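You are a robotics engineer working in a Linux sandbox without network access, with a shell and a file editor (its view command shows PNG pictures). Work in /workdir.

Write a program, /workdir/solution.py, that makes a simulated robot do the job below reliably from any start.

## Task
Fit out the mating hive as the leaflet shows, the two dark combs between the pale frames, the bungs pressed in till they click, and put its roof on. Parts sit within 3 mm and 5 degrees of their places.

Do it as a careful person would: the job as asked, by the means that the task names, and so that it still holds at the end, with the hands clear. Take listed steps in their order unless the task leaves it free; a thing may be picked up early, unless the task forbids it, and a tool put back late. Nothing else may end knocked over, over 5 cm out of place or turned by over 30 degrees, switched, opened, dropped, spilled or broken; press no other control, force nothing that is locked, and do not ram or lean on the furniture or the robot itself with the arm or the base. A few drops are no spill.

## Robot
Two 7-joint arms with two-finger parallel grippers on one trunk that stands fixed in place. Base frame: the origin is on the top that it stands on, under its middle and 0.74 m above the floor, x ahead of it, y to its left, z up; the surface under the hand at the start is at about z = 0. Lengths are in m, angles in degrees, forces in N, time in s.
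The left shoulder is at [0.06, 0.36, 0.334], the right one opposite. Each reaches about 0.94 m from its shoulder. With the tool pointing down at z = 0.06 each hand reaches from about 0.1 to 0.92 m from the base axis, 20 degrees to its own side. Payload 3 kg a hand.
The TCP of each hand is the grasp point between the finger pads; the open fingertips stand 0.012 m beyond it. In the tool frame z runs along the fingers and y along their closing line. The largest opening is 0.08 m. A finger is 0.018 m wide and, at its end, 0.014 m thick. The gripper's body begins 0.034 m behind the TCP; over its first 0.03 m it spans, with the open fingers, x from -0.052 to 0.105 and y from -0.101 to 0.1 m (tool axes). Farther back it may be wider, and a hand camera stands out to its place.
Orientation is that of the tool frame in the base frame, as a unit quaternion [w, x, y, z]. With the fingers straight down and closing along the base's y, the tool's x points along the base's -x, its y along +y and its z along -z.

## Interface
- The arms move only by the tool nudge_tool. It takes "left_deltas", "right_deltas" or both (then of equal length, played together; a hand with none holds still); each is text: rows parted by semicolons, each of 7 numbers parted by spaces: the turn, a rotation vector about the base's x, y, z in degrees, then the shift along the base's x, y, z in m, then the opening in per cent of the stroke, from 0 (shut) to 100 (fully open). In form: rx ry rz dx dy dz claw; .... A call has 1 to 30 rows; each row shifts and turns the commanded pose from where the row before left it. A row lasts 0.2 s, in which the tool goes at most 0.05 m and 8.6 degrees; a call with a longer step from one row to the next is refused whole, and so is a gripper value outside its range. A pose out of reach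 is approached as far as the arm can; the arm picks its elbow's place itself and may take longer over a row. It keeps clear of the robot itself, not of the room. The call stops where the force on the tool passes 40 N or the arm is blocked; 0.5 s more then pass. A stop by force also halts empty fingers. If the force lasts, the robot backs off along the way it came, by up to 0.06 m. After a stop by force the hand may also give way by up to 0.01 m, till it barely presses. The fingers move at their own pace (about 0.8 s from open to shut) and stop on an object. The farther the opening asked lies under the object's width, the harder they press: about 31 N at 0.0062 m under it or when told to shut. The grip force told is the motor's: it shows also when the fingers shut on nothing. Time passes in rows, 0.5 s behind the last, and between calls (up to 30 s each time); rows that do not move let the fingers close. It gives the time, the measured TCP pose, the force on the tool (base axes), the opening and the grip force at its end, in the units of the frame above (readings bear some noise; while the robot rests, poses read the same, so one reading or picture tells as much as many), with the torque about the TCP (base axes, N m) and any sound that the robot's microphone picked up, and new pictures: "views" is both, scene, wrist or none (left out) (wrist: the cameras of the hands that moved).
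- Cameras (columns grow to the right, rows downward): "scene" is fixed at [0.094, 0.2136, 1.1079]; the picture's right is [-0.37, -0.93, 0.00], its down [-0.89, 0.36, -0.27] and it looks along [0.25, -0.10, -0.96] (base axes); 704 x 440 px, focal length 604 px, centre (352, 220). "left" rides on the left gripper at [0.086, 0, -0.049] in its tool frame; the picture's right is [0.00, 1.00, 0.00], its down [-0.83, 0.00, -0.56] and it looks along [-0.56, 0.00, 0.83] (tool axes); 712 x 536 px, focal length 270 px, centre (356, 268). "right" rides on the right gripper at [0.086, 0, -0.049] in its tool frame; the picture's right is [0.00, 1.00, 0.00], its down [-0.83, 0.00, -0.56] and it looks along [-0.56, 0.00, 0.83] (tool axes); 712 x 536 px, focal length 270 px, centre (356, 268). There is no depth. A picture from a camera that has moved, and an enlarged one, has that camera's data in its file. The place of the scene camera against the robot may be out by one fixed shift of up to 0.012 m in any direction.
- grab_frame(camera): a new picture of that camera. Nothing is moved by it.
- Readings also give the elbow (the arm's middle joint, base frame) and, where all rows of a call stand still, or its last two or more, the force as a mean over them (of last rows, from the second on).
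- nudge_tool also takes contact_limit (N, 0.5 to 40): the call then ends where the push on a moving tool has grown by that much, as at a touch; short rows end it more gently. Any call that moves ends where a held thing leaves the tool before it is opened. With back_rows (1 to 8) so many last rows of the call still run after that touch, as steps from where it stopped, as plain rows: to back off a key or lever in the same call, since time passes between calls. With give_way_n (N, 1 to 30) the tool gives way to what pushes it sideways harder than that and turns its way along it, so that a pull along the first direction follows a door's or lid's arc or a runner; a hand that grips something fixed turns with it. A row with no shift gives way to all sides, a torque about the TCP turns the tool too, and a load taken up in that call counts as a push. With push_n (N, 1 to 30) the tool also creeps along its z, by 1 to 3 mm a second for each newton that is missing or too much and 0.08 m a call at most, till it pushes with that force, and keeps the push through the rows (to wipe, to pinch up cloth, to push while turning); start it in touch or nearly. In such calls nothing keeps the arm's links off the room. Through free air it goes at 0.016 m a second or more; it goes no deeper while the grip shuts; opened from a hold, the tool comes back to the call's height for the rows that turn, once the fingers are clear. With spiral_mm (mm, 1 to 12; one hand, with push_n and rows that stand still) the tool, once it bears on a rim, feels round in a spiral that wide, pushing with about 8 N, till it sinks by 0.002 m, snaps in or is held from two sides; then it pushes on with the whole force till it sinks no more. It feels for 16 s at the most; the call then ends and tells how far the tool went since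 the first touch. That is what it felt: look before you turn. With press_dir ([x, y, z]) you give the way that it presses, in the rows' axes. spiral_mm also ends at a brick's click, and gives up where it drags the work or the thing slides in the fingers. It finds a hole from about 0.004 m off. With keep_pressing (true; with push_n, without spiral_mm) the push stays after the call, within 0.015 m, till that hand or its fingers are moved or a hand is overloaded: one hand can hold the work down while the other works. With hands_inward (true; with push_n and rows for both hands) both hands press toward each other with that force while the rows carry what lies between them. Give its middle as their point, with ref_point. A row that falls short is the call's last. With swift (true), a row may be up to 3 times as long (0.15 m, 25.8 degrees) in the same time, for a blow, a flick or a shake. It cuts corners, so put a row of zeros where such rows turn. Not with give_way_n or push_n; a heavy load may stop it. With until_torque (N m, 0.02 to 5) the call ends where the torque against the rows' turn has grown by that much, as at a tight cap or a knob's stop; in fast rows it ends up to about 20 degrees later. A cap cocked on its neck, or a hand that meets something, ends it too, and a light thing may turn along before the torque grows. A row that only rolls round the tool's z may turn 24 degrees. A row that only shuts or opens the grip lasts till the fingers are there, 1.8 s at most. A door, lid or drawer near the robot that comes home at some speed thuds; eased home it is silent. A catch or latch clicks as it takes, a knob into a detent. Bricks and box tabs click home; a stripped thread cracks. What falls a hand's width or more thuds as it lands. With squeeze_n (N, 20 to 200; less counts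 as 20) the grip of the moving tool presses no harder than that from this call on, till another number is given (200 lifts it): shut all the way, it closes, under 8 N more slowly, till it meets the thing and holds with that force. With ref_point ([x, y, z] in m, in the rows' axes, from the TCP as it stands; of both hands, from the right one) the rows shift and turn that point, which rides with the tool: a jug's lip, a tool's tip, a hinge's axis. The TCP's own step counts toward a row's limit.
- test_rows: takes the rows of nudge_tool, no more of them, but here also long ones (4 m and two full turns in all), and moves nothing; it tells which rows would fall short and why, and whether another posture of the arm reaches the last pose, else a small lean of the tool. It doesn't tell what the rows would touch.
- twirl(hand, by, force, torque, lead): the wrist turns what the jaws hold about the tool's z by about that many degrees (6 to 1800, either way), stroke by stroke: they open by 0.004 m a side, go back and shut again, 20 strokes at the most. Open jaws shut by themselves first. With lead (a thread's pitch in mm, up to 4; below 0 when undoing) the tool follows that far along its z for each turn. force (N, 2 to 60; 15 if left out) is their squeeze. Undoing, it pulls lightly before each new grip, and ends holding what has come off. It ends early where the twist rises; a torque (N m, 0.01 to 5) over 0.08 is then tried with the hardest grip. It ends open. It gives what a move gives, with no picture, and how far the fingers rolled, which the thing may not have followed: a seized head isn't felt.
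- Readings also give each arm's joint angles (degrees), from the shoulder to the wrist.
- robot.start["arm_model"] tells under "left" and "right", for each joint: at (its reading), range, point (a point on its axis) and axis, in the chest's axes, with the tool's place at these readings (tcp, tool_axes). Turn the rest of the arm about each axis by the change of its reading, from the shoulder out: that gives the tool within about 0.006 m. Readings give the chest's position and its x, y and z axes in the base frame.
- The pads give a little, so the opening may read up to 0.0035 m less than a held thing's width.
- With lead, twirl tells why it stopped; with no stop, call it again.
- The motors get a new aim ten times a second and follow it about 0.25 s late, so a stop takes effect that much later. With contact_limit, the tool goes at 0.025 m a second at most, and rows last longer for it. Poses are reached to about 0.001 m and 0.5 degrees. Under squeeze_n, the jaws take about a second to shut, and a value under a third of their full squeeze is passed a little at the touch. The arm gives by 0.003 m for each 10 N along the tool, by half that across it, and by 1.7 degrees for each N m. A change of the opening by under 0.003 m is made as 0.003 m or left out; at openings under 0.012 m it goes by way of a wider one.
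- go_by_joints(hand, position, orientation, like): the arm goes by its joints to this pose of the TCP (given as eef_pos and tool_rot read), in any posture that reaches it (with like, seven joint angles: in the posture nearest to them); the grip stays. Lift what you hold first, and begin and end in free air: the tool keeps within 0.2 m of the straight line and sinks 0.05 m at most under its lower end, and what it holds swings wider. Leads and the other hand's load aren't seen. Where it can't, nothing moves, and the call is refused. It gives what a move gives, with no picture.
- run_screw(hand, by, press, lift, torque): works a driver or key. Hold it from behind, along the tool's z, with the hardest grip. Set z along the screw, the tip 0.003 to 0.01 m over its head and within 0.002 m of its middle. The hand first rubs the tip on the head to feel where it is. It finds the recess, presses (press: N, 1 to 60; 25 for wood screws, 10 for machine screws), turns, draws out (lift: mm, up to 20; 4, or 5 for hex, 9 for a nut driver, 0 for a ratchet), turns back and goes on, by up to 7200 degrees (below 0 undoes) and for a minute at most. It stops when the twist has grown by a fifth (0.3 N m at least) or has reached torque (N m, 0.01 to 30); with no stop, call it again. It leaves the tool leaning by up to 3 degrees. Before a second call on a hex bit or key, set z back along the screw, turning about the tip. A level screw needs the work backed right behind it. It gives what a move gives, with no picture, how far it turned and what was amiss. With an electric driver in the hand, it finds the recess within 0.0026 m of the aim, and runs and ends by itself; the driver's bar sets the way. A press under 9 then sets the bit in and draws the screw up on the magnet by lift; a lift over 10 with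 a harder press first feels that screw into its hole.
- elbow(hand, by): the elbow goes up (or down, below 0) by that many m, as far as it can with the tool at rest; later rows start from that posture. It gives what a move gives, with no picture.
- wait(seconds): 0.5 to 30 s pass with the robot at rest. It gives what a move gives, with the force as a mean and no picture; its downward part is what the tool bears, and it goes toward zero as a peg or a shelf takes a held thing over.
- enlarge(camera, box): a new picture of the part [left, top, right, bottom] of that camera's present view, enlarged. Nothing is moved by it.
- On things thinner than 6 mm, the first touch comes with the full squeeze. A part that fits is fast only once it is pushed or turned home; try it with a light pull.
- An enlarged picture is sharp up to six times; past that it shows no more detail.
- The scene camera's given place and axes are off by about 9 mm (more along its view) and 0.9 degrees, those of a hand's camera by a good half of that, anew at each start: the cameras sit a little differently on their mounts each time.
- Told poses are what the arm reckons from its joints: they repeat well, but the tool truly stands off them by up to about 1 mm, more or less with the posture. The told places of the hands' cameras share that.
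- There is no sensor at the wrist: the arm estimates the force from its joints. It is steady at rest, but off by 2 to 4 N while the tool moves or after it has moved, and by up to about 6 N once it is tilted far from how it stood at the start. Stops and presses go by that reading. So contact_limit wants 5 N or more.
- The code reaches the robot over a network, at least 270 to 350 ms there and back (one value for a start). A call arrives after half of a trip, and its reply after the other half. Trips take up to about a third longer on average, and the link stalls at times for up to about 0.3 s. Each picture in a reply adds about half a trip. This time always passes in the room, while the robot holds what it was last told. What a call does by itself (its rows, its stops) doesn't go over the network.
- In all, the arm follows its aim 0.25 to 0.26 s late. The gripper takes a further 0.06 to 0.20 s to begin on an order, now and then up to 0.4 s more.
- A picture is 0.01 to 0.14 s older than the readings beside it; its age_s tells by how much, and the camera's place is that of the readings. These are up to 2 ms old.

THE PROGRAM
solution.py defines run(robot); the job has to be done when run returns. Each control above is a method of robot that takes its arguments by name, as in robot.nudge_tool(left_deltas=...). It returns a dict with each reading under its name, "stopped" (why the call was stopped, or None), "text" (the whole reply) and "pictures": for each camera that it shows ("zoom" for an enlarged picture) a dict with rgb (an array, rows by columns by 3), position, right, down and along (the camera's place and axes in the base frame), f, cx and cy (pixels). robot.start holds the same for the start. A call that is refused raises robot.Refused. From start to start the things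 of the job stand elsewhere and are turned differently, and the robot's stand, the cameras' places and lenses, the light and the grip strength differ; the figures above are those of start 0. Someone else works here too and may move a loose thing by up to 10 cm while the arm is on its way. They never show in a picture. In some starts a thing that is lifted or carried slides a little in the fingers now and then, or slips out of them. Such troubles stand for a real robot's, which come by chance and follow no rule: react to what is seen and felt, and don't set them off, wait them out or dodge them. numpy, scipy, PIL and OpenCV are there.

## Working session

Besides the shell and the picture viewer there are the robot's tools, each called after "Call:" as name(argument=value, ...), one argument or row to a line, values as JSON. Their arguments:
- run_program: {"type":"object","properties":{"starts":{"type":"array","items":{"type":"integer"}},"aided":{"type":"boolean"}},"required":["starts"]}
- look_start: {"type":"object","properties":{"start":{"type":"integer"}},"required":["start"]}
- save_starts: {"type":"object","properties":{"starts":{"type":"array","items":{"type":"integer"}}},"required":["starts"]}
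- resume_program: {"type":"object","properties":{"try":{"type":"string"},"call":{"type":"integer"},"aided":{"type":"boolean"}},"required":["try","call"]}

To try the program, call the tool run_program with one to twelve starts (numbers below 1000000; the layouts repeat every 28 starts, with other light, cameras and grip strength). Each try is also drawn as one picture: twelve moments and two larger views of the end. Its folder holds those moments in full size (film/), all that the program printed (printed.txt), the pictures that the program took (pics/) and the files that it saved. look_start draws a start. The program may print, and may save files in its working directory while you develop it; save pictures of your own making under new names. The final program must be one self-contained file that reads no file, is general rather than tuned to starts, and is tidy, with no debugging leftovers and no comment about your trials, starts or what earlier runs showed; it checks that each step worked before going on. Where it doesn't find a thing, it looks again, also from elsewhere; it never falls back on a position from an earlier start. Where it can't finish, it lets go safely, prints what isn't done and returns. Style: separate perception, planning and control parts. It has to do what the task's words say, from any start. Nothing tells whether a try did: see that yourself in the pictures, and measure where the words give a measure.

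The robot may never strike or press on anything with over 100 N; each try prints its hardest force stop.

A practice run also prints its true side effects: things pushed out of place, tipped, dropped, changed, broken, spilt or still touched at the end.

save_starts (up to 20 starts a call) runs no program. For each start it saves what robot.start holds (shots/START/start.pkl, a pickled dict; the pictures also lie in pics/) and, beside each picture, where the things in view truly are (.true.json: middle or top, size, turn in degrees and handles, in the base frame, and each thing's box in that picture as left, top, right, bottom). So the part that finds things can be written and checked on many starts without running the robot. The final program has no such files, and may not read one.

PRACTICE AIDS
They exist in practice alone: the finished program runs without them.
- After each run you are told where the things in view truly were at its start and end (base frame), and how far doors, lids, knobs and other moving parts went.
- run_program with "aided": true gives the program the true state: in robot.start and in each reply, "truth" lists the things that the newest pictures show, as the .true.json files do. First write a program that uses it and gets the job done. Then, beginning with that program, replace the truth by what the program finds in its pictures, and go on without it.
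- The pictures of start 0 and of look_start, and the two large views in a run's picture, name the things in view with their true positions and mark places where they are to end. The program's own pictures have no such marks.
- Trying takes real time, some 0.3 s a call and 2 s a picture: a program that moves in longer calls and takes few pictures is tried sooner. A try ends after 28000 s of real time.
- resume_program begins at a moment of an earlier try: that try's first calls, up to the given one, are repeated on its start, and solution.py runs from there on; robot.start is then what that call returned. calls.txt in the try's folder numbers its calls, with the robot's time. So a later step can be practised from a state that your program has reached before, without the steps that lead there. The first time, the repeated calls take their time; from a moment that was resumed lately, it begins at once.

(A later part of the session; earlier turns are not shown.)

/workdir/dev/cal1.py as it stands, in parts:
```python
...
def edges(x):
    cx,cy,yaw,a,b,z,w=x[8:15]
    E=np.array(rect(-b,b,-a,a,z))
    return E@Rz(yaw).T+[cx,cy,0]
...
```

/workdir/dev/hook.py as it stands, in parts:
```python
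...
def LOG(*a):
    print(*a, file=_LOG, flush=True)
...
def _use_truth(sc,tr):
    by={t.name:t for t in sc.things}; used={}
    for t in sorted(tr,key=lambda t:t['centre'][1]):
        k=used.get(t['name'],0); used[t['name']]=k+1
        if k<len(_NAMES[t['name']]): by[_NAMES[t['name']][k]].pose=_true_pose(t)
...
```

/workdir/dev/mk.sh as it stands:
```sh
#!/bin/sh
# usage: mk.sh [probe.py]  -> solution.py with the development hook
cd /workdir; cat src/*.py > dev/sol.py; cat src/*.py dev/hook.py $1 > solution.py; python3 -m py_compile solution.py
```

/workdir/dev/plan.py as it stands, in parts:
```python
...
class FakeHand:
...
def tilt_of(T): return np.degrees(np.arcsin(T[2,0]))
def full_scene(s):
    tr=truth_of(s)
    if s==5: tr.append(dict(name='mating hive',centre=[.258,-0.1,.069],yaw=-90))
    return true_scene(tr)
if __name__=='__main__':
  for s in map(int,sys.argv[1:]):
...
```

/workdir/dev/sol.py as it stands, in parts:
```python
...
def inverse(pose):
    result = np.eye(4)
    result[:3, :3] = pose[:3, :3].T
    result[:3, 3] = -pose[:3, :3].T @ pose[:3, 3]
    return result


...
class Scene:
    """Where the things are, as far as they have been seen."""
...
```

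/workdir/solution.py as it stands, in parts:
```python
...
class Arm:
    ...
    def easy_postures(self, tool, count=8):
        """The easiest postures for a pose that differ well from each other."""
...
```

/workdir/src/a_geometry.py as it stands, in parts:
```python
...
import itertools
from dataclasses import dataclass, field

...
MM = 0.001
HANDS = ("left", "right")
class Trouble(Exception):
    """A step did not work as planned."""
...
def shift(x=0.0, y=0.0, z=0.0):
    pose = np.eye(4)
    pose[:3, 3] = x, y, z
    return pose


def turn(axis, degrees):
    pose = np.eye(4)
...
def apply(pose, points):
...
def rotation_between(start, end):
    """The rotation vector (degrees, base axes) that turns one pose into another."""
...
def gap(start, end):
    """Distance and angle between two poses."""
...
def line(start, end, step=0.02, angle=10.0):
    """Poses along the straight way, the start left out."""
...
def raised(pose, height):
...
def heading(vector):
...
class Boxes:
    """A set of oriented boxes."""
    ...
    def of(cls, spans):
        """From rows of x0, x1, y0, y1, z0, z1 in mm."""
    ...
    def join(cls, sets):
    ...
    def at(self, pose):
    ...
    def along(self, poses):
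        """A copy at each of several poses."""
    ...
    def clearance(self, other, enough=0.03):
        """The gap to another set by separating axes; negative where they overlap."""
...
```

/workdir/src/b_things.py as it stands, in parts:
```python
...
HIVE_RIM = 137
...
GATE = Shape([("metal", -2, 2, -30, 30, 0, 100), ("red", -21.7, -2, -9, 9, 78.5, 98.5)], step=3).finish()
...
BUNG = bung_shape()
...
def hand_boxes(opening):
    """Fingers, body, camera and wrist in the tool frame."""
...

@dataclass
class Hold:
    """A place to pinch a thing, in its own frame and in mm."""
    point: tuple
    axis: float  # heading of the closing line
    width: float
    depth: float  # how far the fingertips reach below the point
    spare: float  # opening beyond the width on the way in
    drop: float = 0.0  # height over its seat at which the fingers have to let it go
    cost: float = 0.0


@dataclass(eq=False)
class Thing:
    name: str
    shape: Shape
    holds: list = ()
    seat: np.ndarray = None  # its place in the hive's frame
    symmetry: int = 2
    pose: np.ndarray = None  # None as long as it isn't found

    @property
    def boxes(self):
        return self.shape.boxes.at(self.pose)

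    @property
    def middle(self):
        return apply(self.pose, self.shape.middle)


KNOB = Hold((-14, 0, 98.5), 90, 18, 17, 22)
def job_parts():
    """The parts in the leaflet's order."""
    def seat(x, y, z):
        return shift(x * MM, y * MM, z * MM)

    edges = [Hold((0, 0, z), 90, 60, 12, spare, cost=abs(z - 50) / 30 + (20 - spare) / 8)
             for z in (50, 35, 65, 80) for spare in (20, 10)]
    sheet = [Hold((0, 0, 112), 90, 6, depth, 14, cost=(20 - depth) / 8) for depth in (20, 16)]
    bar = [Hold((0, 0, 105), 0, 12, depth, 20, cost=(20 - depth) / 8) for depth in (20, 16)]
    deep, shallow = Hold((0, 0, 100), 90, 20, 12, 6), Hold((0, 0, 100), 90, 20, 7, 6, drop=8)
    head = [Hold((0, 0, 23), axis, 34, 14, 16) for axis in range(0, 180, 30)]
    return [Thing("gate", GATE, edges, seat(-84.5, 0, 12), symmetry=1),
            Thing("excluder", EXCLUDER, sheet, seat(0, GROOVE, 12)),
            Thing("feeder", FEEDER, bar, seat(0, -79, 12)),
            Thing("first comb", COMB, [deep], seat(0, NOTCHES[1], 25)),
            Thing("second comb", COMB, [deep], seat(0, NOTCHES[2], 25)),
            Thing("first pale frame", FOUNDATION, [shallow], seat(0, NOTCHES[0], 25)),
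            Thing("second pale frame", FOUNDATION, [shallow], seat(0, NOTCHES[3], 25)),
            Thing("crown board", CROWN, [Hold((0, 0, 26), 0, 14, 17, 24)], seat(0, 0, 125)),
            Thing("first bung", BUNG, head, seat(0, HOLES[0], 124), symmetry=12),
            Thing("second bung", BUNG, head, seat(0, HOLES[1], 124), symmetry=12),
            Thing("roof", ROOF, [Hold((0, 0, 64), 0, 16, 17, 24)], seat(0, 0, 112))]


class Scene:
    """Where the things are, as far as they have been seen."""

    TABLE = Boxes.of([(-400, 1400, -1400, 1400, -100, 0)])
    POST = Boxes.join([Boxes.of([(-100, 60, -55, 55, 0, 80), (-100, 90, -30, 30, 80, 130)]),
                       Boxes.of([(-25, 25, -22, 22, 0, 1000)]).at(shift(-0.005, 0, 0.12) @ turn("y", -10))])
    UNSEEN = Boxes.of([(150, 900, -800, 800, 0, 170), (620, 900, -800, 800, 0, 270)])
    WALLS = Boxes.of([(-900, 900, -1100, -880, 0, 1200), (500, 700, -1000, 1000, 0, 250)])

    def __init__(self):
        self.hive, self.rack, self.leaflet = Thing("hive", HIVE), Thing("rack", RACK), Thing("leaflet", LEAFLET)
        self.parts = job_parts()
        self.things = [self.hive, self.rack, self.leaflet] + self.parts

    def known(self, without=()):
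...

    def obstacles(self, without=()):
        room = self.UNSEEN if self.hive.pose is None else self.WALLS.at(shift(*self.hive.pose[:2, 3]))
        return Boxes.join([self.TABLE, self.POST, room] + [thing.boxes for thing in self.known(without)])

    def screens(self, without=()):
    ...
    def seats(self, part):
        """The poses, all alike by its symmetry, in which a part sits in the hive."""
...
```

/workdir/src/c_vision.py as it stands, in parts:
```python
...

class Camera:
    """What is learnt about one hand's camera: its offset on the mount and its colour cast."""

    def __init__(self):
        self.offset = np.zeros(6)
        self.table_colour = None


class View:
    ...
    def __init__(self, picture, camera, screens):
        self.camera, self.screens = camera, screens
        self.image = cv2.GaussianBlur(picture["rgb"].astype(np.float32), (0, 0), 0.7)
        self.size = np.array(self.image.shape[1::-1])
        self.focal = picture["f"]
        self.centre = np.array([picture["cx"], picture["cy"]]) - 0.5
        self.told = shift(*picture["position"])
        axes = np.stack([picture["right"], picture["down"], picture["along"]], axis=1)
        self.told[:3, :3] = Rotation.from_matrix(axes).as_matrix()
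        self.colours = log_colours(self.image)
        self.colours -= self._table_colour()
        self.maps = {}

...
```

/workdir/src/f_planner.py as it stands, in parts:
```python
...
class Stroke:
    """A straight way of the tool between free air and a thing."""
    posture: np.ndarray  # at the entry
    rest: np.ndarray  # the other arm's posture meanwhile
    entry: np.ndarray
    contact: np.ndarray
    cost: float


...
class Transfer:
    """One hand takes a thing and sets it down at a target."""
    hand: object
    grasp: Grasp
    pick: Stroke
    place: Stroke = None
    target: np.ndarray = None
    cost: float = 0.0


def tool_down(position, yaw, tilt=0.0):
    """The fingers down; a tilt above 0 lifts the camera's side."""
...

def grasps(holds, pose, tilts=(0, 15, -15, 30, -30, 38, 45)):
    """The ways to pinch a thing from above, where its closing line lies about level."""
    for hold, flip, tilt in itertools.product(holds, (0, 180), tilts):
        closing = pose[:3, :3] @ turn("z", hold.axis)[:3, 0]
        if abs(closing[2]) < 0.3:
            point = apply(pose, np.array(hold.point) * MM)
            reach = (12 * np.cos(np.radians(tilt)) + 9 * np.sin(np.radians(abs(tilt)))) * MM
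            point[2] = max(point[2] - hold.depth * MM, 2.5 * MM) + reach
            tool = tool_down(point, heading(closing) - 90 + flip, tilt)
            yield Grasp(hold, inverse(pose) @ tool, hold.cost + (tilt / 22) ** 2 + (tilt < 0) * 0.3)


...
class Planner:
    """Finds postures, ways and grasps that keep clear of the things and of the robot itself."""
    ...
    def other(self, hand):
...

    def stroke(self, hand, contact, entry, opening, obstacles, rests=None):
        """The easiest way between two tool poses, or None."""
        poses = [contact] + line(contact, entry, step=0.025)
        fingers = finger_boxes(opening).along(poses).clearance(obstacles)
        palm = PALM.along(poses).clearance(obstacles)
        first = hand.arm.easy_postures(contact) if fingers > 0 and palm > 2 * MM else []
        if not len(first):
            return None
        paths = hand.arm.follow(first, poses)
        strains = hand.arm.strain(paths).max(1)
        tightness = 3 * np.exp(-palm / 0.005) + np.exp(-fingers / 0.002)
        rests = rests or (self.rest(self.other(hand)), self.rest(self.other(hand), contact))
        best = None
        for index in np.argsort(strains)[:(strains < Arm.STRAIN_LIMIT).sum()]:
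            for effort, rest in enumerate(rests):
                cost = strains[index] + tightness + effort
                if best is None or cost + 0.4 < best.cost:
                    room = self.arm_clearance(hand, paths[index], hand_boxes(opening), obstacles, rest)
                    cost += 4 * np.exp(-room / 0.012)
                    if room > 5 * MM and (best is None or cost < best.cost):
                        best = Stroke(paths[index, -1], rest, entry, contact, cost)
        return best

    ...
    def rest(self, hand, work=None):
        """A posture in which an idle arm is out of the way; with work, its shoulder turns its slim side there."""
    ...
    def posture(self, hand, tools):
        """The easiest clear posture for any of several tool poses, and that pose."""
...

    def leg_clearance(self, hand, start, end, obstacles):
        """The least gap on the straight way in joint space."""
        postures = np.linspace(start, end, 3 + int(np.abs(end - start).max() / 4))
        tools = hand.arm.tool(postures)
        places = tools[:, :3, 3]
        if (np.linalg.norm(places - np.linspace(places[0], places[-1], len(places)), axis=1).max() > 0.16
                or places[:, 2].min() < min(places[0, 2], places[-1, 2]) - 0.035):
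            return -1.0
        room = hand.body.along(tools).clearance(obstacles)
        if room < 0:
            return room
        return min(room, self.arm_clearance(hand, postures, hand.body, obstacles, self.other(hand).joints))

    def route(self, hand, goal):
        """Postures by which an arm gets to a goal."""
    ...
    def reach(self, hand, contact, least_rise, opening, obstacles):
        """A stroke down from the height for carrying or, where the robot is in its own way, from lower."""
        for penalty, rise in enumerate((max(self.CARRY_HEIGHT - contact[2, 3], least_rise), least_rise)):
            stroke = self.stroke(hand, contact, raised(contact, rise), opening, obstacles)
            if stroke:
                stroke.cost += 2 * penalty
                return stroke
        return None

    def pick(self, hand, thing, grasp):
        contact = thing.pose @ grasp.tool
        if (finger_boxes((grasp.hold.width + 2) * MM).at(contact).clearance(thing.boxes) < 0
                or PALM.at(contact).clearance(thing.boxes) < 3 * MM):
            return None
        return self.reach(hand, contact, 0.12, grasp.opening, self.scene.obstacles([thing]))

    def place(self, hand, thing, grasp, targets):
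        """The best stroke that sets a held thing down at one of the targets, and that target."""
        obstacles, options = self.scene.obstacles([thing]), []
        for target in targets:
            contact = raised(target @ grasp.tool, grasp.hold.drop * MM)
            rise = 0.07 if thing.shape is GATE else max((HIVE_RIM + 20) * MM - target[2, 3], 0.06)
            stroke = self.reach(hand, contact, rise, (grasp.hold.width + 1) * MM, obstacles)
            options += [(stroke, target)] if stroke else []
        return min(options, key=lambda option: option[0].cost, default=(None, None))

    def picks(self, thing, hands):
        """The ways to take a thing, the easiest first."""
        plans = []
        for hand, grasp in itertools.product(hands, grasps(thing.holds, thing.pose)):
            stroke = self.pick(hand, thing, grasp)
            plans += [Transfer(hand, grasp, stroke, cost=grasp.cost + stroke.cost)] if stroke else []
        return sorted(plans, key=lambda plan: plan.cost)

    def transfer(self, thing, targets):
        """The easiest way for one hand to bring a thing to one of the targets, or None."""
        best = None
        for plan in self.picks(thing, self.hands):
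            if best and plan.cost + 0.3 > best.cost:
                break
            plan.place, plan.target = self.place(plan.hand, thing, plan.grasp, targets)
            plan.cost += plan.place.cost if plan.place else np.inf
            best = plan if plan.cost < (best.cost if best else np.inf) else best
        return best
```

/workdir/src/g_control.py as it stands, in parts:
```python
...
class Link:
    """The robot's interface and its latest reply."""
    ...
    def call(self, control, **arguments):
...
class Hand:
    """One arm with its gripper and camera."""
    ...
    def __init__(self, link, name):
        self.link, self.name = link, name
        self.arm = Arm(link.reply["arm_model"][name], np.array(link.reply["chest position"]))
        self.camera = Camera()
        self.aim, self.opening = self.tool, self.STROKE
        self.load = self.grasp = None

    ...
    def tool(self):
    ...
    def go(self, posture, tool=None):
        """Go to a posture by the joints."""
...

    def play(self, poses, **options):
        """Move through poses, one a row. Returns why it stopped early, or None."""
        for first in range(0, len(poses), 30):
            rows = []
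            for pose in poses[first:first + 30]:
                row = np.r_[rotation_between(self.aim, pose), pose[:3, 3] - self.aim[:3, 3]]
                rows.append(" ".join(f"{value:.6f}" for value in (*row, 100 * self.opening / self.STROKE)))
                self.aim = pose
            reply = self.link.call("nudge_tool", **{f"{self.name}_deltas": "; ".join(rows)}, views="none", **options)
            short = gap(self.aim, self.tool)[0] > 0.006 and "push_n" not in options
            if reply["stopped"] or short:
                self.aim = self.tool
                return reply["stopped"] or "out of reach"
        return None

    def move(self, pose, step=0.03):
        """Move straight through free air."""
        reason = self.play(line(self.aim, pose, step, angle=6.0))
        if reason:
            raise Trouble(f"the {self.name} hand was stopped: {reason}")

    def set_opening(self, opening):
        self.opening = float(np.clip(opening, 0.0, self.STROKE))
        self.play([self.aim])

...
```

```bash
cd /workdir && cat runs/012_start23/log.txt | cut -c1-300 | grep -v '^left_\|^right_\|^chest' | head -70
```

```text
#1 t=2.2 go_by r n=1  p=[ 379.4 -650.8  414.5] F=[ 0.6  0.8 -1.9] w=79.9  
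  legs 1 dq 1.4 err [-0.5 -0.8  0.5] [-0.04 -0.11 -0.13]
#2 t=4.0 nudge l n=1  p=[613.2 190.2 363.8] F=[ 0.1 -1.2 -1.7] w=0.0  
#3 t=8.5 go_by l n=1  p=[ 482.7 -180.5  129.7] F=[ 2.3 -0.5 -2.3] w=0.0  
  legs 1 dq 0.9 err [ 0.05 -0.62  0.06] [-0.11 -0.11 -0.23]
#4 t=8.5 grab_frame left
#5 t=10.4 nudge l n=3  p=[ 482.7 -180.4   42. ] F=[ 1.9 -1.1 -3.1] w=0.0  
err [ 0.05 -0.52  0.36]
#6 t=12.8 nudge l n=11 {'contact_limit': 5} p=[ 482.9 -180.3   31.3] F=[0.  0.1 0.3] w=0.0 stopped in row 8 (left hand): the force on the tool changed by as much as was asked; the commanded pose now lies on the row's line, as far along as the tool got 
#7 t=16.5 nudge l n=14 {'push_n': 6} p=[ 522.  -181.1   31.3] F=[-3.4 -2.9  7.5] w=0.0  
t: 16.5
left joints allow a turn about the tool's z of: [100.0, -280.0]
#8 t=18.1 nudge l n=4  p=[ 521.9 -179.4  126. ] F=[-2.  -0.7 -2.2] w=0.0  
err [-0.1  1.7 -5.3]
#9 t=18.1 grab_frame left
#10 t=19.6 nudge l n=1  p=[ 521.9 -179.8  126.2] F=[-1.2 -0.7 -1.3] w=0.0  
#11 t=21.2 go_by l n=1  p=[ 522.  -179.4  129.7] F=[-0.6 -0.1 -3. ] w=0.0  
  legs 1 dq 1.6 err [0.45 0.47 0.06] [-0.11 -0.02  0.15]
#12 t=21.2 grab_frame left
#13 t=23.1 nudge l n=3  p=[ 521.9 -180.2   41.9] F=[ 0.9 -1.2 -2.8] w=0.0  
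err [ 0.35 -0.33  0.26]
#14 t=25.6 nudge l n=11 {'contact_limit': 5} p=[ 521.6 -180.    31.9] F=[-0.2  1.1 -1.3] w=0.0 stopped in row 8 (left hand): the force on the tool changed by as much as was asked; the commanded pose now lies on the row's line, as far along as the tool got 
#15 t=29.2 nudge l n=14 {'push_n': 10} p=[ 523.4 -142.1   31.9] F=[ 0.1 -2.1  9.3] w=0.0  
t: 29.2
left joints allow a turn about the tool's z of: [120.0, -260.0]
#16 t=30.8 nudge l n=4  p=[ 521.1 -139.9  124.1] F=[-0.4 -0.7 -3.1] w=0.0  
```

```bash
cd /workdir
python3 - <<'E'
p='src/g_control.py'; s=open(p).read()
i=s.index('    def play(self'); j=s.index('    def set_opening')
s=s[:i]+'''    def play(self, poses, **options):
        """Move through poses, one a row. Returns why it stopped early, or None."""
        for first in range(0, len(poses), 30):
            way = [self.aim] + poses[first:first + 30]
            rows = [(*rotation_between(a, b), *(b - a)[:3, 3], 100 * self.opening / self.STROKE)
                    for a, b in zip(way, way[1:])]
            text = "; ".join(" ".join(f"{value:.6f}" for value in row) for row in rows)
            reply = self.link.call("nudge_tool", **{f"{self.name}_deltas": text}, views="none", **options)
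            self.aim = way[-1]
            if reply["stopped"] or "out of reach" in reply["text"]:
                fine = [pose for a, b in zip(way, way[1:]) for pose in line(a, b, step=0.25 * MM)]
                self.aim = min(fine, key=lambda pose: np.linalg.norm((pose - self.tool)[:3, 3]))
                return reply["stopped"] or "out of reach"
        return None

    def move(self, pose, step=0.03):
        """Move straight through free air."""
        reason = self.play(line(self.aim, pose, step, angle=6.0))
        if reason:
            raise Trouble(f"the {self.name} hand was stopped: {reason}")
        if gap(self.aim, self.tool)[0] > 1.5 * MM:
            self.aim = self.tool

'''+s[j:]
open(p,'w').write(s)

p='src/b_things.py'; s=open(p).read()
s=s.replace('''    cost: float = 0.0


@dataclass(eq=False)''','''    cost: float = 0.0
    fits: bool = True  # whether there is room for these fingers in the hive


@dataclass(eq=False)''')
s=s.replace('''    symmetry: int = 2
''','''    symmetry: int = 2
    pads: list = ()  # points on its top (mm) by which the fingertips can slide it over the table
''')
s=s.replace('''    deep, shallow =''','''    bar += [Hold((x, 0, 105), 90, 63, 22, 16, cost=1 + abs(x) / 30, fits=False) for x in (0, -30, 30)]
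    deep, shallow =''')
s=s.replace('seat(-84.5, 0, 12), symmetry=1)','seat(-84.5, 0, 12), symmetry=1, pads=[(2, 0, z) for z in (50, 70, 30)])')
s=s.replace('''[Hold((0, 0, 26), 0, 14, 17, 24)], seat(0, 0, 125))''','''[Hold((0, 0, 26), 0, 14, 17, 24)], seat(0, 0, 125),
                  pads=[(0, 0, 26)] + [(x, y, 6) for x in (-45, 45) for y in (0, -85, 85)])''')
s=s.replace('''seat(0, 0, 112))]''','''seat(0, 0, 112), pads=[(0, 0, 64)])]''')
open(p,'w').write(s)

p='src/f_planner.py'; s=open(p).read()
s=s.replace('''    posture: np.ndarray  # at the entry
''','''    path: np.ndarray  # the postures from the contact to the entry
''').replace("Stroke(paths[index, -1], rest,","Stroke(paths[index], rest,")
s=s.replace('''    def stroke(self, hand, contact, entry, opening, obstacles, rests=None):
        """The easiest way between two tool poses, or None."""
        poses = [contact] + line(contact, entry, step=0.025)
''','''    def stroke(self, hand, way, opening, obstacles, rests=None):
        """The easiest postures for a way of the tool, given from the contact back to the entry, or None."""
        contact, entry = way[-2:]
        poses = way[:1] + [pose for a, b in zip(way, way[1:]) for pose in line(a, b, step=0.025)]
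''').replace("first = hand.arm.easy_postures(contact)","first = hand.arm.easy_postures(way[0])")
s=s.replace("self.stroke(hand, contact, raised(contact, rise), opening, obstacles)","self.stroke(hand, [contact, raised(contact, rise)], opening, obstacles)")
i=s.index('    def place(self, hand, thing')
s=s[:i]+'''    def place(self, hand, thing, grasp, targets):
        """The best stroke that sets a held thing down at one of the targets, and that target."""
        obstacles, options = self.scene.obstacles([thing]), []
        for target in targets:
            contact = raised(target @ grasp.tool, grasp.hold.drop * MM)
            rise = 0.07 if thing.shape is GATE else max((HIVE_RIM + 20) * MM - target[2, 3], 0.06)
            stroke = self.reach(hand, contact, rise, (grasp.hold.width + 1) * MM, obstacles)
            options += [(stroke, target)] if stroke else []
        return min(options, key=lambda option: option[0].cost, default=(None, None))

    def picks(self, thing, hands, holds):
        """The ways to take a thing, the easiest first."""
        plans = []
        for hand, grasp in itertools.product(hands, grasps(holds, thing.pose)):
            stroke = self.pick(hand, thing, grasp)
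            plans += [Transfer(hand, grasp, stroke, cost=grasp.cost + stroke.cost)] if stroke else []
        return sorted(plans, key=lambda plan: plan.cost)

    def complete(self, thing, picks, targets):
        """The best of some picks that can go on to one of the targets, or None."""
        best = None
        for plan in picks:
            if best and plan.cost + 0.3 > best.cost:
                break
            place, target = self.place(plan.hand, thing, plan.grasp, targets)
            if place and (best is None or plan.cost + place.cost < best.cost):
                best = replace(plan, place=place, target=target, cost=plan.cost + place.cost)
        return best

    def to_seat(self, part):
        """The easiest way to bring a part from where it is to its seat, or None."""
        if part.shape is GATE:
            return self.by_hand_over(part)
        holds = [hold for hold in part.holds if hold.fits]
        return self.complete(part, self.picks(part, self.hands, holds), self.scene.seats(part))

    # ----- the gate lies on its knob, so one hand lifts it by its edges and the other takes the knob

    def by_hand_over(self, gate):
        seat, best = self.scene.seats(gate)[0], None
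        for taker in self.hands:
            ends = [(self.place(taker, gate, knob, [seat])[0], knob)
                    for knob in grasps([KNOB], seat, tilts=(0, -4, -8)) if knob.tool[0, 0] < 0]
            place, knob = min(((p, k) for p, k in ends if p), key=lambda end: end[0].cost, default=(None, None))
            for plan in self.picks(gate, [self.other(taker)], gate.holds)[:8] if place else ():
                cost = plan.cost + 0.5 * place.cost
                meeting = self.meeting(plan.hand, plan.grasp, knob) if best is None or cost < best.cost else None
                if meeting:
                    best = replace(plan, place=place, target=seat, cost=cost, meeting=meeting)
        return best

    def meeting(self, giver, edges, knob):
        """Where and how the two hands meet in free air."""
        taker, obstacles, best = self.other(giver), self.scene.obstacles(), None
        side = np.sign(taker.arm.shoulder[1])
        middle = np.clip(self.scene.hive.pose[1, 3], -0.05, 0.05)
        for x, lean, swing in itertools.product((0.42, 0.5), (45, 30, 60), (0, -30, 30)):
            pose = shift(x, middle, 0.3) @ turn("z", swing - 90 * side) @ turn("y", -lean)
            give, take = pose @ edges.tool, pose @ knob.tool
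            if hand_boxes(edges.opening).at(give).clearance(hand_boxes(knob.opening).at(take)) < 8 * MM:
                continue
            held = giver.arm.easy_postures(give, 1)
            arrive = len(held) and self.stroke(taker, [take, take @ shift(z=-0.08)], knob.opening, obstacles, [held[0]])
            leave = arrive and self.stroke(giver, [give, give @ shift(z=-0.08)], edges.opening, obstacles,
                                           [arrive.path[0]])
            if leave and (best is None or arrive.cost + leave.cost < best.arrive.cost + best.leave.cost):
                best = Meeting(knob, arrive, leave)
                if arrive.cost + leave.cost < 3:
                    break
        return best

    # ----- making room

    def cost_from(self, part, moved, pose):
        """What bringing a part to its seat would cost if a thing stood at another pose."""
        present, moved.pose = moved.pose, pose
        try:
            plan = self.to_seat(part)
        finally:
            moved.pose = present
        return plan.cost if plan else np.inf

    def room_for_hand(self, thing, pose, obstacles):
        """The gap that an upright hand would have round a thing at a pose."""
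        hands = (hand_boxes(grasp.opening).at(raised(pose @ grasp.tool, 0.02) @ shift(z=0.0))
                 for grasp in grasps(thing.holds[:1], pose, tilts=(0, 15)))
        return max((boxes.clearance(obstacles) for boxes in hands), default=-1.0)

    def slide(self, thing, limit):
        """A way to slide a flat thing to where taking it costs less than the limit, or None."""
        obstacles, ends = self.scene.obstacles([thing], table=False), []
        needed = min(thing.boxes.clearance(obstacles) - 0.5 * MM, 4 * MM)
        for distance, way, angle in itertools.product((0.03, 0.05, 0.075, 0.1, 0.14), range(0, 360, 30), (0, -40, 40)):
            motion = (shift(*(thing.middle + distance * turn("z", way)[:3, 0])) @ turn("z", angle)
                      @ shift(*-thing.middle))
            end = motion @ thing.pose
            if thing.shape.boxes.along(line(thing.pose, end, 0.01)).clearance(obstacles) > needed:
                room = self.room_for_hand(thing, end, obstacles)
                outward = min(np.linalg.norm((end[:3, 3] - hand.arm.shoulder)[:2]) for hand in self.hands)
                effort = 8 * distance + abs(angle) / 25 + 8 * np.exp(-room / 0.008) + 30 * max(0.3 - outward, 0)
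                ends += [(effort, motion)] if room > 5 * MM else []
        for _, motion in sorted(ends, key=lambda end: end[0])[:12]:
            if self.cost_from(thing, thing, motion @ thing.pose) < limit:
                plan = self.press_and_slide(thing, motion)
                if plan:
                    return plan
        return None

    def press_and_slide(self, thing, motion):
        obstacles, best = self.scene.obstacles([thing]), None
        for (rank, pad), yaw, tilt in itertools.product(enumerate(thing.pads), range(0, 360, 30), (0, 25)):
            point = apply(thing.pose, np.array(pad) * MM)
            contact = raised(tool_down(point, yaw, tilt), (13.5 + tilt / 15) * MM)
            effort = 0.3 * min(rank, 1) + tilt / 20
            if hand_boxes(0).at(raised(contact, 3 * MM)).clearance(thing.boxes) < 0 or best and effort + 1 > best.cost:
                continue
            for hand in self.hands:
                way = [raised(motion @ contact, 0.12), motion @ contact, contact, raised(contact, 0.12)]
                stroke = self.stroke(hand, way, 0.0, obstacles)
                if stroke and (best is None or stroke.cost + effort < best.cost):
                    best = Slide(hand, stroke, motion, stroke.cost + effort)
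        return best

    def relay(self, moved, part, limit):
        """A way to set a thing down on a free spot so that fitting the part costs less than the limit, or None."""
        obstacles, hive = self.scene.obstacles([moved], table=False), self.scene.hive.pose
        tall = Boxes.join(thing.boxes for thing in self.scene.known([moved]) if thing.shape is not BUNG)
        front = apply(hive, [-0.1, 0, 0])
        spots = []
        for x, y, yaw in itertools.product(np.arange(0.2, 0.68, 0.04), np.arange(-0.56, 0.6, 0.04), (0, 90)):
            spot = shift(x, hive[1, 3] + y, 0) @ turn("z", yaw)
            boxes = moved.shape.boxes.at(spot)
            outward = min(np.linalg.norm((spot[:3, 3] - hand.arm.shoulder)[:2]) for hand in self.hands)
            if outward > 0.24 and np.linalg.norm(spot[:3, 3] - front) > 0.22 and boxes.clearance(obstacles) > 0.02:
                spots.append((3 * np.exp(-boxes.clearance(tall, 0.1) / 0.04) + 12 * max(0.34 - outward, 0)
                              + np.linalg.norm(spot[:3, 3] - moved.middle), spot))
        picks = self.picks(moved, self.hands, moved.holds)
        for _, spot in sorted(spots, key=lambda spot: spot[0])[:20] if picks else ():
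            plan = self.complete(moved, picks, [spot, spot @ turn("z", 180)])
            if plan and self.cost_from(moved, moved, spot) < limit and self.helps(part, moved, spot):
                return plan
        return None

    def helps(self, part, moved, spot):
        """Whether a part can be taken, or slid free, once another thing stands at a spot."""
        present, moved.pose = moved.pose, spot
        try:
            return bool(part is moved or self.to_seat(part) or self.slide(part, np.inf))
        finally:
            moved.pose = present


'''
s=s.replace('''@dataclass
class Transfer:''','''@dataclass
class Meeting:
    """The other hand takes a thing over."""
    grasp: Grasp
    arrive: Stroke
    leave: Stroke


@dataclass
class Slide:
    """One hand presses on a thing and moves it over the table."""
    hand: object
    stroke: Stroke
    motion: np.ndarray
    cost: float


@dataclass
class Transfer:''').replace('''    target: np.ndarray = None
    cost: float = 0.0
''','''    target: np.ndarray = None
    cost: float = 0.0
    meeting: Meeting = None
''')
s=s.replace("raised(pose @ grasp.tool, 0.02) @ shift(z=0.0)","pose @ grasp.tool")
open(p,'w').write(s)
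p='src/b_things.py'; s=open(p).read()
s=s.replace('''    def obstacles(self, without=()):
        room = self.UNSEEN if self.hive.pose is None else self.WALLS.at(shift(*self.hive.pose[:2, 3]))
        return Boxes.join([self.TABLE, self.POST, room] + [thing.boxes for thing in self.known(without)])
''','''    def obstacles(self, without=(), table=True):
        room = self.UNSEEN if self.hive.pose is None else self.WALLS.at(shift(*self.hive.pose[:2, 3]))
        fixed = [self.POST, self.FEET, room] + [self.TABLE] * table
        return Boxes.join(fixed + [thing.boxes for thing in self.known(without)])
''').replace('''    UNSEEN =''','''    FEET = Boxes.of([(-100, 135, y - 60, y + 60, 0, 140) for y in (-360, 360)]
                    + [(-100, 90, y - 95, y + 95, 0, 50) for y in (-360, 360)])
    UNSEEN =''')
open(p,'w').write(s)
s=open('src/a_geometry.py').read().replace("import dataclass, field","import dataclass, field, replace"); open('src/a_geometry.py','w').write(s)
p='dev/plan.py'; s=open(p).read()
i=s.index("if __name__=='__main__':")
s=s[:i]+'''def desc(t): return f"{t.hand.name[0]} {t.cost:.1f} t{round(tilt_of(t.pick.contact))}"+(f" m{t.meeting.arrive.cost+t.meeting.leave.cost:.1f}" if t.meeting else '')
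if __name__=='__main__':
  for s in map(int,sys.argv[1:]):
    sc=full_scene(s); hands=[FakeHand(h) for h in HANDS]; P=Planner(sc,hands); out=[]; t0=time.time()
    for p in sc.parts:
        if p.pose is not None:
          for k in range(3):
            t=P.to_seat(p); c=t.cost if t else np.inf; n=p.name.split()[-1][:4]
            if c<6.5: break
            lim=min(c-2,8); sl=P.slide(p,lim) if p.pads else None
            if sl: out.append(f"{n}({c:.1f}) slide {sl.hand.name[0]} {sl.cost:.1f} t{round(tilt_of(sl.stroke.contact))} {((sl.motion@p.pose-p.pose)[:2,3]*1e3).round()} {heading(sl.motion[:,0]):.0f}"); p.pose=sl.motion@p.pose; continue
            f=sc.parts[2]; r=P.relay(f,p,lim if p is f else 8) if p is f or (p.shape is GATE and not t) else None
            if r: out.append(f"{n}({c:.1f}) relay {desc(r)} {r.target[:2,3]}"); f.pose=r.target; continue
            break
          if c>4 or k or p.shape is GATE: out.append(n+' '+(desc(t) if t else 'NONE'))
        p.pose=sc.seats(p)[0]
    print(s,f'{time.time()-t0:.0f}s',' | '.join(out),flush=True)
'''
open(p,'w').write(s)
E
sh dev/build.sh; export OMP_NUM_THREADS=1 OPENBLAS_NUM_THREADS=1; (timeout 550 python3 dev/plan.py $(seq 0 13) > /tmp/p1 2>&1 &  timeout 550 python3 dev/plan.py $(seq 14 27) > /tmp/p2 2>&1; wait); cat /tmp/p1 /tmp/p2 | sed 's/ t0//g; s/ | /|/g'
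```

```text
0 13s gate(inf) relay r 0.9 [ 0.44 -0.46]|gate(inf) slide l 0.5 [-65.  37.] 0|gate l 1.4 m1.8|bung l 5.0 t15
1 11s gate(inf) slide l 0.9 [ 26. -15.] 0|gate l 2.4 m1.9|feed(7.5) relay l 6.0 t38 [0.2  0.68]|feed l 3.1 t15
2 6s gate l 3.7 t15 m3.6
3 6s gate r 3.3 m1.9|boar r 6.2 t38
4 14s gate(inf) slide r 0.4 [-30.   0.] 0|gate l 3.6 m2.3|feed(6.8) relay l 3.2 t15 [0.4  0.46]|feed l 2.5|boar(9.8) slide r 7.2 t25 [  70. -121.] 0|boar r 3.4 t15
5 13s gate r 2.1 t15 m3.6|feed(8.9) relay l 7.6 t38 [0.4 0.5]|feed l 2.2|boar(inf) slide r 3.9 t25 [  70. -121.] 0|boar r 3.3 t30|roof(inf) slide r 0.9 [  0. -75.] 0|roof r 1.6 t15
6 9s gate(inf) slide r 1.0 [-65. -38.] 0|gate r 2.7 m1.9
7 11s gate(inf) slide l 1.4 [-30.   0.] 0|gate r 3.0 m1.9|feed(7.4) relay r 1.8 t15 [ 0.52 -0.24]|feed l 2.5|boar(7.2) slide r 2.2 t25 [ 50. -87.] 0|boar r 3.0 t30
8 8s gate(inf) slide r 0.4 [30.  0.] 0|gate r 4.2 m2.3|feed r 4.4|bung l 4.2 t30|bung l 6.1 t38
9 19s gate(inf) relay l 1.2 [0.44 0.35]|gate(inf) slide r 1.1 [-65. -38.] 0|gate r 4.8 t15 m2.1|boar(7.8) slide r 2.9 t25 [  -0. -100.] 0|boar r 5.5 t38|roof r 5.0 t38
10 10s gate(inf) slide r 1.7 [  0. 100.] 0|gate r 3.9 m1.9|boar r 5.1 t38|roof r 5.0 t38
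11 10s gate(inf) slide l 2.7 t25 [  0. 100.] 0|gate l 3.5 t15 m3.6
12 5s gate r 2.7 m1.9
13 9s gate r 5.0 m1.8|feed l 4.8 t-15|boar(7.2) slide r 2.5 t25 [  -0. -140.] 0|boar r 2.9 t15
14 8s feed(inf) relay l 1.8 [ 0.48 -0.05]|feed l 1.6|boar(inf) slide r 4.1 t25 [  -0. -140.] 0|boar r 4.3 t38
15 8s gate r 4.3 m1.9|boar r 5.2 t38|roof r 4.9 t38
16 15s gate(inf) relay l 0.7 [0.6 0.6]|gate(inf) slide l 1.0 [65. 37.] 0|gate l 1.4 m2.0|boar(inf) slide l 0.5 [ 25. -43.] 0|boar l 0.8|bung r 4.6 t-15
17 4s gate l 3.8 t15 m4.0
18 13s gate(inf) slide r 5.6 [ 0. 75.] 0|gate l 4.6 t30 m1.9|feed(inf) relay r 2.1 [0.52 0.1 ]|feed r 1.6
19 23s gate(inf) slide r 0.5 [50.  0.] 0|gate l 1.9 m3.9
20 5s gate r 2.7 m3.9
21 9s gate(inf) slide l 0.8 [65. 37.] 0|gate r 1.7 m1.8|bung r 4.5 t-15
22 11s gate(inf) slide l 0.7 [25. 43.] 0|gate r 5.0 m1.9|feed l 4.2|boar(7.9) slide r 2.3 t25 [  -0. -100.] 0|boar r 5.3 t38|roof r 5.0 t38
23 8s gate(inf) slide r 0.9 [50.  0.] 0|gate r 2.0 m1.9|boar r 4.8 t38
24 9s gate r 3.7 t15 m4.0|boar r 5.5 t38
25 4s gate l 6.3 t30 m1.8
26 6s gate r 3.0 t15 m4.0|boar r 4.3 t38
27 14s gate(inf) slide r 3.2 t25 [33. 77.] 40|gate r 4.2 m1.9|boar r 6.1 t38|roof r 5.0 t38
```

```bash
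cd /workdir && python3 - <<'E'
p='src/f_planner.py'; s=open(p).read()
s=s.replace('''            for plan in self.picks(gate, [self.other(taker)], gate.holds)[:8] if place else ():
''','''            picks = [plan for plan in self.picks(gate, [self.other(taker)], gate.holds) if place and
                     hand_boxes(plan.grasp.opening).at(plan.grasp.tool).clearance(
                         hand_boxes(knob.opening).at(knob.tool)) > 10 * MM]
            for plan in picks[:5]:
''').replace('''            if hand_boxes(edges.opening).at(give).clearance(hand_boxes(knob.opening).at(take)) < 8 * MM:
                continue
''','')
s=s.replace('''def grasps(holds''','''def tool_for_view(mount, target, yaw, pitch, distance):
    """The tool pose that aims its camera at a point, pitched from straight down toward the yaw."""
    tool = tool_down((0, 0, 0), yaw, pitch - np.degrees(np.arccos(mount[2, 2])))
    return shift(*(target - apply(tool @ mount, [0, 0, distance]))) @ tool


def grasps(holds''')
s=s.replace('''    def leg_clearance(''','''    def viewpoint(self, hand, target, yaws, pitches, distances):
        """The easiest posture and tool pose among some ways of looking at a point."""
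        return self.posture(hand, [tool_for_view(hand.mount, np.array(target), *way)
                                   for way in itertools.product(yaws, pitches, distances)])

    def leg_clearance(''')
open(p,'w').write(s)
p='src/c_vision.py'; s=open(p).read()
s=s.replace('''        self.told = shift(*picture["position"])
        axes = np.stack([picture["right"], picture["down"], picture["along"]], axis=1)
        self.told[:3, :3] = Rotation.from_matrix(axes).as_matrix()
''','''        self.told = camera_pose(picture)
''').replace('''class Camera:''','''def camera_pose(picture):
    pose = shift(*picture["position"])
    axes = np.stack([picture["right"], picture["down"], picture["along"]], axis=1)
    pose[:3, :3] = Rotation.from_matrix(axes).as_matrix()
    return pose


class Camera:''')
open(p,'w').write(s)
p='src/g_control.py'; s=open(p).read()
s=s.replace('''        self.camera = Camera()
''','''        self.camera, self.mount = Camera(), inverse(self.tool) @ camera_pose(link.reply["pictures"][name])
''')
open(p,'w').write(s)
E
cat > /tmp/probe.py <<'E'
def run(robot):
    link=Link(robot); hands=[Hand(link,h) for h in HANDS]; sc=Scene(); P=Planner(sc,hands); L,R=hands
    T={}
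    def travel(h,goal,tool=None):
        W=P.route(h,goal)
        for q in W[:-1]: h.go(q)
        h.go(W[-1],tool); LOG('  legs',len(W),'dq',np.abs(h.joints-goal).max().round(1),'err',(h.tool[:3,3]-h.aim[:3,3])*1e3,rotation_between(h.aim,h.tool),goal)
    def look(h):
        h.look(P.other(h))
        for t in link.reply['truth']: T[t['name'],tuple(t['centre'])]=t
    for h in hands:
        side=np.sign(h.arm.shoulder[1])
        travel(h,*P.viewpoint(h,(0.36,0.33*side,0),(0,),(0,),(0.6,)))
    for h in hands: look(h)
    _use_truth(sc,list(T.values()))
    for h in hands:
        o=P.other(h); travel(o,P.rest(o))
        c=apply(sc.hive.pose,[0,0,.08]); az=heading(c-h.arm.shoulder); side=np.sign(h.arm.shoulder[1])
        for sw,pit in ((-70*side,(15,25,5)),(0,(30,40,20)),(70*side,(10,0,20))):
            travel(h,*P.viewpoint(h,c,[az+sw+d for d in (0,-15,15)],pit,(0.34,0.42))); look(h)
        travel(h,*P.viewpoint(h,apply(sc.hive.pose,[.22,.15*side,0]),(0,),(0,),(0.45,))); look(h)
E
sh dev/mk.sh /tmp/probe.py
```

```text
(no output)
```

Call:
run_program(
  starts=[14,5,9,1],
  aided=true,
)

```text
start 14: the program crashed; ended at 24 s after 10 calls; force stops 0; side effects: none; picture: runs/013_start14/film.png
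truly, at the start (base frame, m): foundation frame middle [0.478, 0.343, 0.058], turned -91.0 degrees; comb frame middle [0.476, 0.263, 0.058], turned -91.0 degrees; comb frame middle [0.475, 0.223, 0.058], turned -91.0 degrees; foundation frame middle [0.477, 0.303, 0.058], turned -91.0 degrees; queen excluder middle [0.475, 0.183, 0.064], turned -91.0 degrees; syrup feeder middle [0.45, 0.041, 0.053], turned 100.0 degrees; crown board middle [0.239, -0.385, 0.013], turned -92.0 degrees; hive roof middle [0.444, -0.343, 0.032], turned -86.0 degrees; cork bung middle [0.345, 0.191, 0.012], turned -116.0 degrees; cork bung middle [0.299, 0.34, 0.012], turned 42.0 degrees; frame rack middle [0.476, 0.243, 0.014], turned -91.0 degrees; leaflet middle [0.676, -0.033, 0.133], turned -88.0 degrees; mating hive middle [0.258, -0.05, 0.069], turned -90.0 degrees
truly, at the end (base frame, m): foundation frame middle [0.478, 0.343, 0.058], turned -91.0 degrees; comb frame middle [0.476, 0.263, 0.058], turned -91.0 degrees; comb frame middle [0.475, 0.223, 0.058], turned -91.0 degrees; foundation frame middle [0.477, 0.303, 0.058], turned -91.0 degrees; queen excluder middle [0.475, 0.183, 0.064], turned -91.0 degrees; entrance gate middle [0.158, 0.175, 0.004], turned -45.0 degrees; syrup feeder middle [0.45, 0.041, 0.053], turned 100.0 degrees; crown board middle [0.239, -0.385, 0.013], turned -92.0 degrees; hive roof middle [0.444, -0.343, 0.032], turned -86.0 degrees; cork bung middle [0.345, 0.191, 0.012], turned -116.0 degrees; cork bung middle [0.299, 0.34, 0.012], turned 42.0 degrees
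Traceback (most recent call last):
  File "solution.py", line 1356, in run
    c=apply(sc.hive.pose,[0,0,.08]); az=heading(c-h.arm.shoulder); side=np.sign(h.arm.shoulder[1])
  File "solution.py", line 54, in apply
    return np.asarray(points, float) @ pose[:3, :3].T + pose[:3, 3]
                                       ~~~~^^^^^^^^
TypeError: 'NoneType' object is not subscriptable

start 5: the program crashed; ended at 24 s after 11 calls; force stops 0; side effects: none; picture: runs/013_start5/film.png
truly, at the start (base frame, m): foundation frame middle [0.466, 0.316, 0.058], turned -101.0 degrees; comb frame middle [0.45, 0.238, 0.058], turned -101.0 degrees; comb frame middle [0.443, 0.198, 0.058], turned -101.0 degrees; foundation frame middle [0.458, 0.277, 0.058], turned -101.0 degrees; queen excluder middle [0.435, 0.159, 0.064], turned -101.0 degrees; entrance gate middle [0.49, -0.002, 0.004], turned -168.0 degrees; syrup feeder middle [0.11, 0.121, 0.053], turned 156.0 degrees; crown board middle [0.232, -0.41, 0.013], turned -108.0 degrees; hive roof middle [0.463, -0.205, 0.032], turned -90.0 degrees; cork bung middle [0.219, 0.235, 0.012], turned 18.0 degrees; cork bung middle [0.282, 0.231, 0.012], turned -95.0 degrees; leaflet middle [0.674, -0.098, 0.133], turned -89.0 degrees; frame rack middle [0.446, 0.218, 0.014], turned -101.0 degrees
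truly, at the end (base frame, m): foundation frame middle [0.466, 0.316, 0.058], turned -101.0 degrees; comb frame middle [0.45, 0.238, 0.058], turned -101.0 degrees; comb frame middle [0.443, 0.198, 0.058], turned -101.0 degrees; foundation frame middle [0.458, 0.277, 0.058], turned -101.0 degrees; queen excluder middle [0.435, 0.159, 0.064], turned -101.0 degrees; entrance gate middle [0.49, -0.002, 0.004], turned -168.0 degrees; syrup feeder middle [0.11, 0.121, 0.053], turned 156.0 degrees; crown board middle [0.232, -0.41, 0.013], turned -108.0 degrees; hive roof middle [0.463, -0.205, 0.032], turned -90.0 degrees; cork bung middle [0.219, 0.235, 0.012], turned 18.0 degrees; cork bung middle [0.282, 0.231, 0.012], turned -95.0 degrees
Traceback (most recent call last):
  File "solution.py", line 1356, in run
    c=apply(sc.hive.pose,[0,0,.08]); az=heading(c-h.arm.shoulder); side=np.sign(h.arm.shoulder[1])
  File "solution.py", line 54, in apply
    return np.asarray(points, float) @ pose[:3, :3].T + pose[:3, 3]
                                       ~~~~^^^^^^^^
TypeError: 'NoneType' object is not subscriptable

start 9: the program crashed; ended at 37 s after 16 calls; force stops 0; side effects: none; picture: runs/013_start9/film.png
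truly, at the start (base frame, m): foundation frame middle [0.461, 0.16, 0.058], turned -81.0 degrees; comb frame middle [0.474, 0.081, 0.058], turned -81.0 degrees; comb frame middle [0.48, 0.041, 0.058], turned -81.0 degrees; foundation frame middle [0.467, 0.12, 0.058], turned -81.0 degrees; queen excluder middle [0.486, 0.002, 0.064], turned -81.0 degrees; entrance gate middle [0.552, -0.29, 0.004], turned 1.0 degrees; syrup feeder middle [0.437, -0.241, 0.053], turned -156.0 degrees; crown board middle [0.194, -0.519, 0.013], turned 12.0 degrees; hive roof middle [0.469, -0.553, 0.032], turned -95.0 degrees; cork bung middle [0.335, -0.024, 0.012], turned -97.0 degrees; cork bung middle [0.254, 0.058, 0.012], turned -32.0 degrees; leaflet middle [0.684, -0.25, 0.133], turned -90.0 degrees; frame rack middle [0.477, 0.061, 0.014], turned -81.0 degrees; mating hive middle [0.258, -0.25, 0.069], turned -90.0 degrees
truly, at the end (base frame, m): foundation frame middle [0.461, 0.16, 0.058], turned -81.0 degrees; comb frame middle [0.474, 0.081, 0.058], turned -81.0 degrees; comb frame middle [0.48, 0.041, 0.058], turned -81.0 degrees; foundation frame middle [0.467, 0.12, 0.058], turned -81.0 degrees; queen excluder middle [0.486, 0.002, 0.064], turned -81.0 degrees; entrance gate middle [0.552, -0.29, 0.004], turned 1.0 degrees; syrup feeder middle [0.437, -0.241, 0.053], turned -156.0 degrees; crown board middle [0.194, -0.519, 0.013], turned 12.0 degrees; hive roof middle [0.469, -0.553, 0.032], turned -95.0 degrees; cork bung middle [0.335, -0.024, 0.012], turned -97.0 degrees; mating hive middle [0.258, -0.25, 0.069], turned -90.0 degrees; frame rack middle [0.477, 0.061, 0.014], turned -81.0 degrees
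Traceback (most recent call last):
  File "solution.py", line 1358, in run
    travel(h,*P.viewpoint(h,c,[az+sw+d for d in (0,-15,15)],pit,(0.34,0.42))); look(h)
              ~~~~~~~~~~~^^^^^^^^^^^^^^^^^^^^^^^^^^^^^^^^^^^^^^^^^^^^^^^^^^^
  File "solution.py", line 961, in viewpoint
    return self.posture(hand, [tool_for_view(hand.mount, np.array(target), *way)
           ~~~~~~~~~~~~^^^^^^^^^^^^^^^^^^^^^^^^^^^^^^^^^^^^^^^^^^^^^^^^^^^^^^^^^
  File "solution.py", line 957, in posture
    raise Trouble(f"the {hand.name} arm has no clear posture there")
<run_path>.Trouble: the left arm has no clear posture there

start 1: the program crashed; ended at 10 s after 4 calls; force stops 1, the hardest at 66 N; side effects: none; picture: runs/013_start1/film.png
truly, at the start (base frame, m): foundation frame middle [0.479, 0.619, 0.058], turned -74.0 degrees; comb frame middle [0.502, 0.542, 0.058], turned -74.0 degrees; comb frame middle [0.513, 0.504, 0.058], turned -74.0 degrees; foundation frame middle [0.49, 0.58, 0.058], turned -74.0 degrees; queen excluder middle [0.524, 0.465, 0.064], turned -74.0 degrees; entrance gate middle [0.509, 0.287, 0.004], turned 102.0 degrees; syrup feeder middle [0.321, 0.399, 0.053], turned -88.0 degrees; crown board middle [0.203, -0.086, 0.013], turned -69.0 degrees; hive roof middle [0.511, -0.089, 0.032], turned -97.0 degrees; cork bung middle [0.279, 0.493, 0.012], turned -20.0 degrees; cork bung middle [0.268, 0.596, 0.012], turned -8.0 degrees; leaflet middle [0.737, 0.215, 0.133], turned -90.0 degrees; frame rack middle [0.507, 0.523, 0.014], turned -74.0 degrees; mating hive middle [0.307, 0.2, 0.069], turned -90.0 degrees
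truly, at the end (base frame, m): foundation frame middle [0.479, 0.619, 0.058], turned -74.0 degrees; comb frame middle [0.502, 0.542, 0.058], turned -74.0 degrees; comb frame middle [0.513, 0.504, 0.058], turned -74.0 degrees; foundation frame middle [0.49, 0.58, 0.058], turned -74.0 degrees; queen excluder middle [0.524, 0.465, 0.064], turned -74.0 degrees; entrance gate middle [0.509, 0.287, 0.004], turned 102.0 degrees; syrup feeder middle [0.321, 0.399, 0.053], turned -88.0 degrees; crown board middle [0.203, -0.086, 0.013], turned -69.0 degrees; hive roof middle [0.511, -0.089, 0.032], turned -97.0 degrees; cork bung middle [0.279, 0.493, 0.012], turned -20.0 degrees; cork bung middle [0.268, 0.596, 0.012], turned -8.0 degrees
Traceback (most recent call last):
  File "solution.py", line 1351, in run
    travel(h,*P.viewpoint(h,(0.36,0.33*side,0),(0,),(0,),(0.6,)))
    ~~~~~~^^^^^^^^^^^^^^^^^^^^^^^^^^^^^^^^^^^^^^^^^^^^^^^^^^^^^^^
  File "solution.py", line 1344, in travel
    for q in W[:-1]: h.go(q)
                     ~~~~^^^
  File "solution.py", line 1242, in go
    raise Trouble(f"the {self.name} arm didn't arrive: {reply['stopped']}")
<run_path>.Trouble: the right arm didn't arrive: stopped (right hand): the force on the tool passed its limit at 66 N (the readings are from after the stop); the commanded pose is now the measured one
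```

```bash
cd /workdir; ls runs; cat runs/013_start14/log.txt | cut -c1-200 | head -40
```

```text
002_start1
004_start0
005_start2
006_start22
007_start2
008_start2
009_start2
010_start23
011_start23
012_start23
013_start1
013_start14
013_start5
013_start9
#1 t=3.0 go_by l n=1  p=[  5.9 660.6 318. ] F=[ 0.4 -0.8  0.2] w=80.1  
#2 t=5.9 go_by l n=1  p=[-99.5 331.2 227.6] F=[-1.5 -1.1  1. ] w=80.1  
  legs 2 dq 0.9 err [0.15 0.45 0.35] [ 0.01 -0.31  0.36] [-132.62  -66.6   -58.38  166.8   -34.79  102.14 -145.  ]
#3 t=8.1 go_by r n=1  p=[ 482.7 -200.7  407.5] F=[ 0.  -0.9  1.2] w=80.1  
#4 t=12.0 go_by r n=1  p=[  87.7 -688.5  366.8] F=[-0.1 -0.7 -1.2] w=80.1  
#5 t=15.3 go_by r n=1  p=[ -99.3 -329.5  226.9] F=[ 1.1 -1.6  0.5] w=80.1  
  legs 3 dq 0.9 err [0.57 0.07 0.05] [-0.22  0.1  -0.07] [-132.56  -66.73  -58.68  166.71  -35.07  102.31 -145.  ]
#6 t=15.3 grab_frame left
#7 t=15.3 grab_frame right
#8 t=18.2 go_by r n=1  p=[ -99.1 -479.9  247.3] F=[2.6 3.3 0.7] w=80.1  
#9 t=21.4 go_by r n=1  p=[ -20.4 -590.3  339.7] F=[ 0.1 -1.3 -0.3] w=80.1  
#10 t=24.3 go_by r n=1  p=[ 379.5 -449.6  414.5] F=[ 0.7  0.4 -2.2] w=80.1  
  legs 3 dq 0.5 err [-0.5  0.4  0.6] [-0.34  0.05 -0.03] [-17.58 -41.66   1.46 144.34   1.    77.31  -1.  ]
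```

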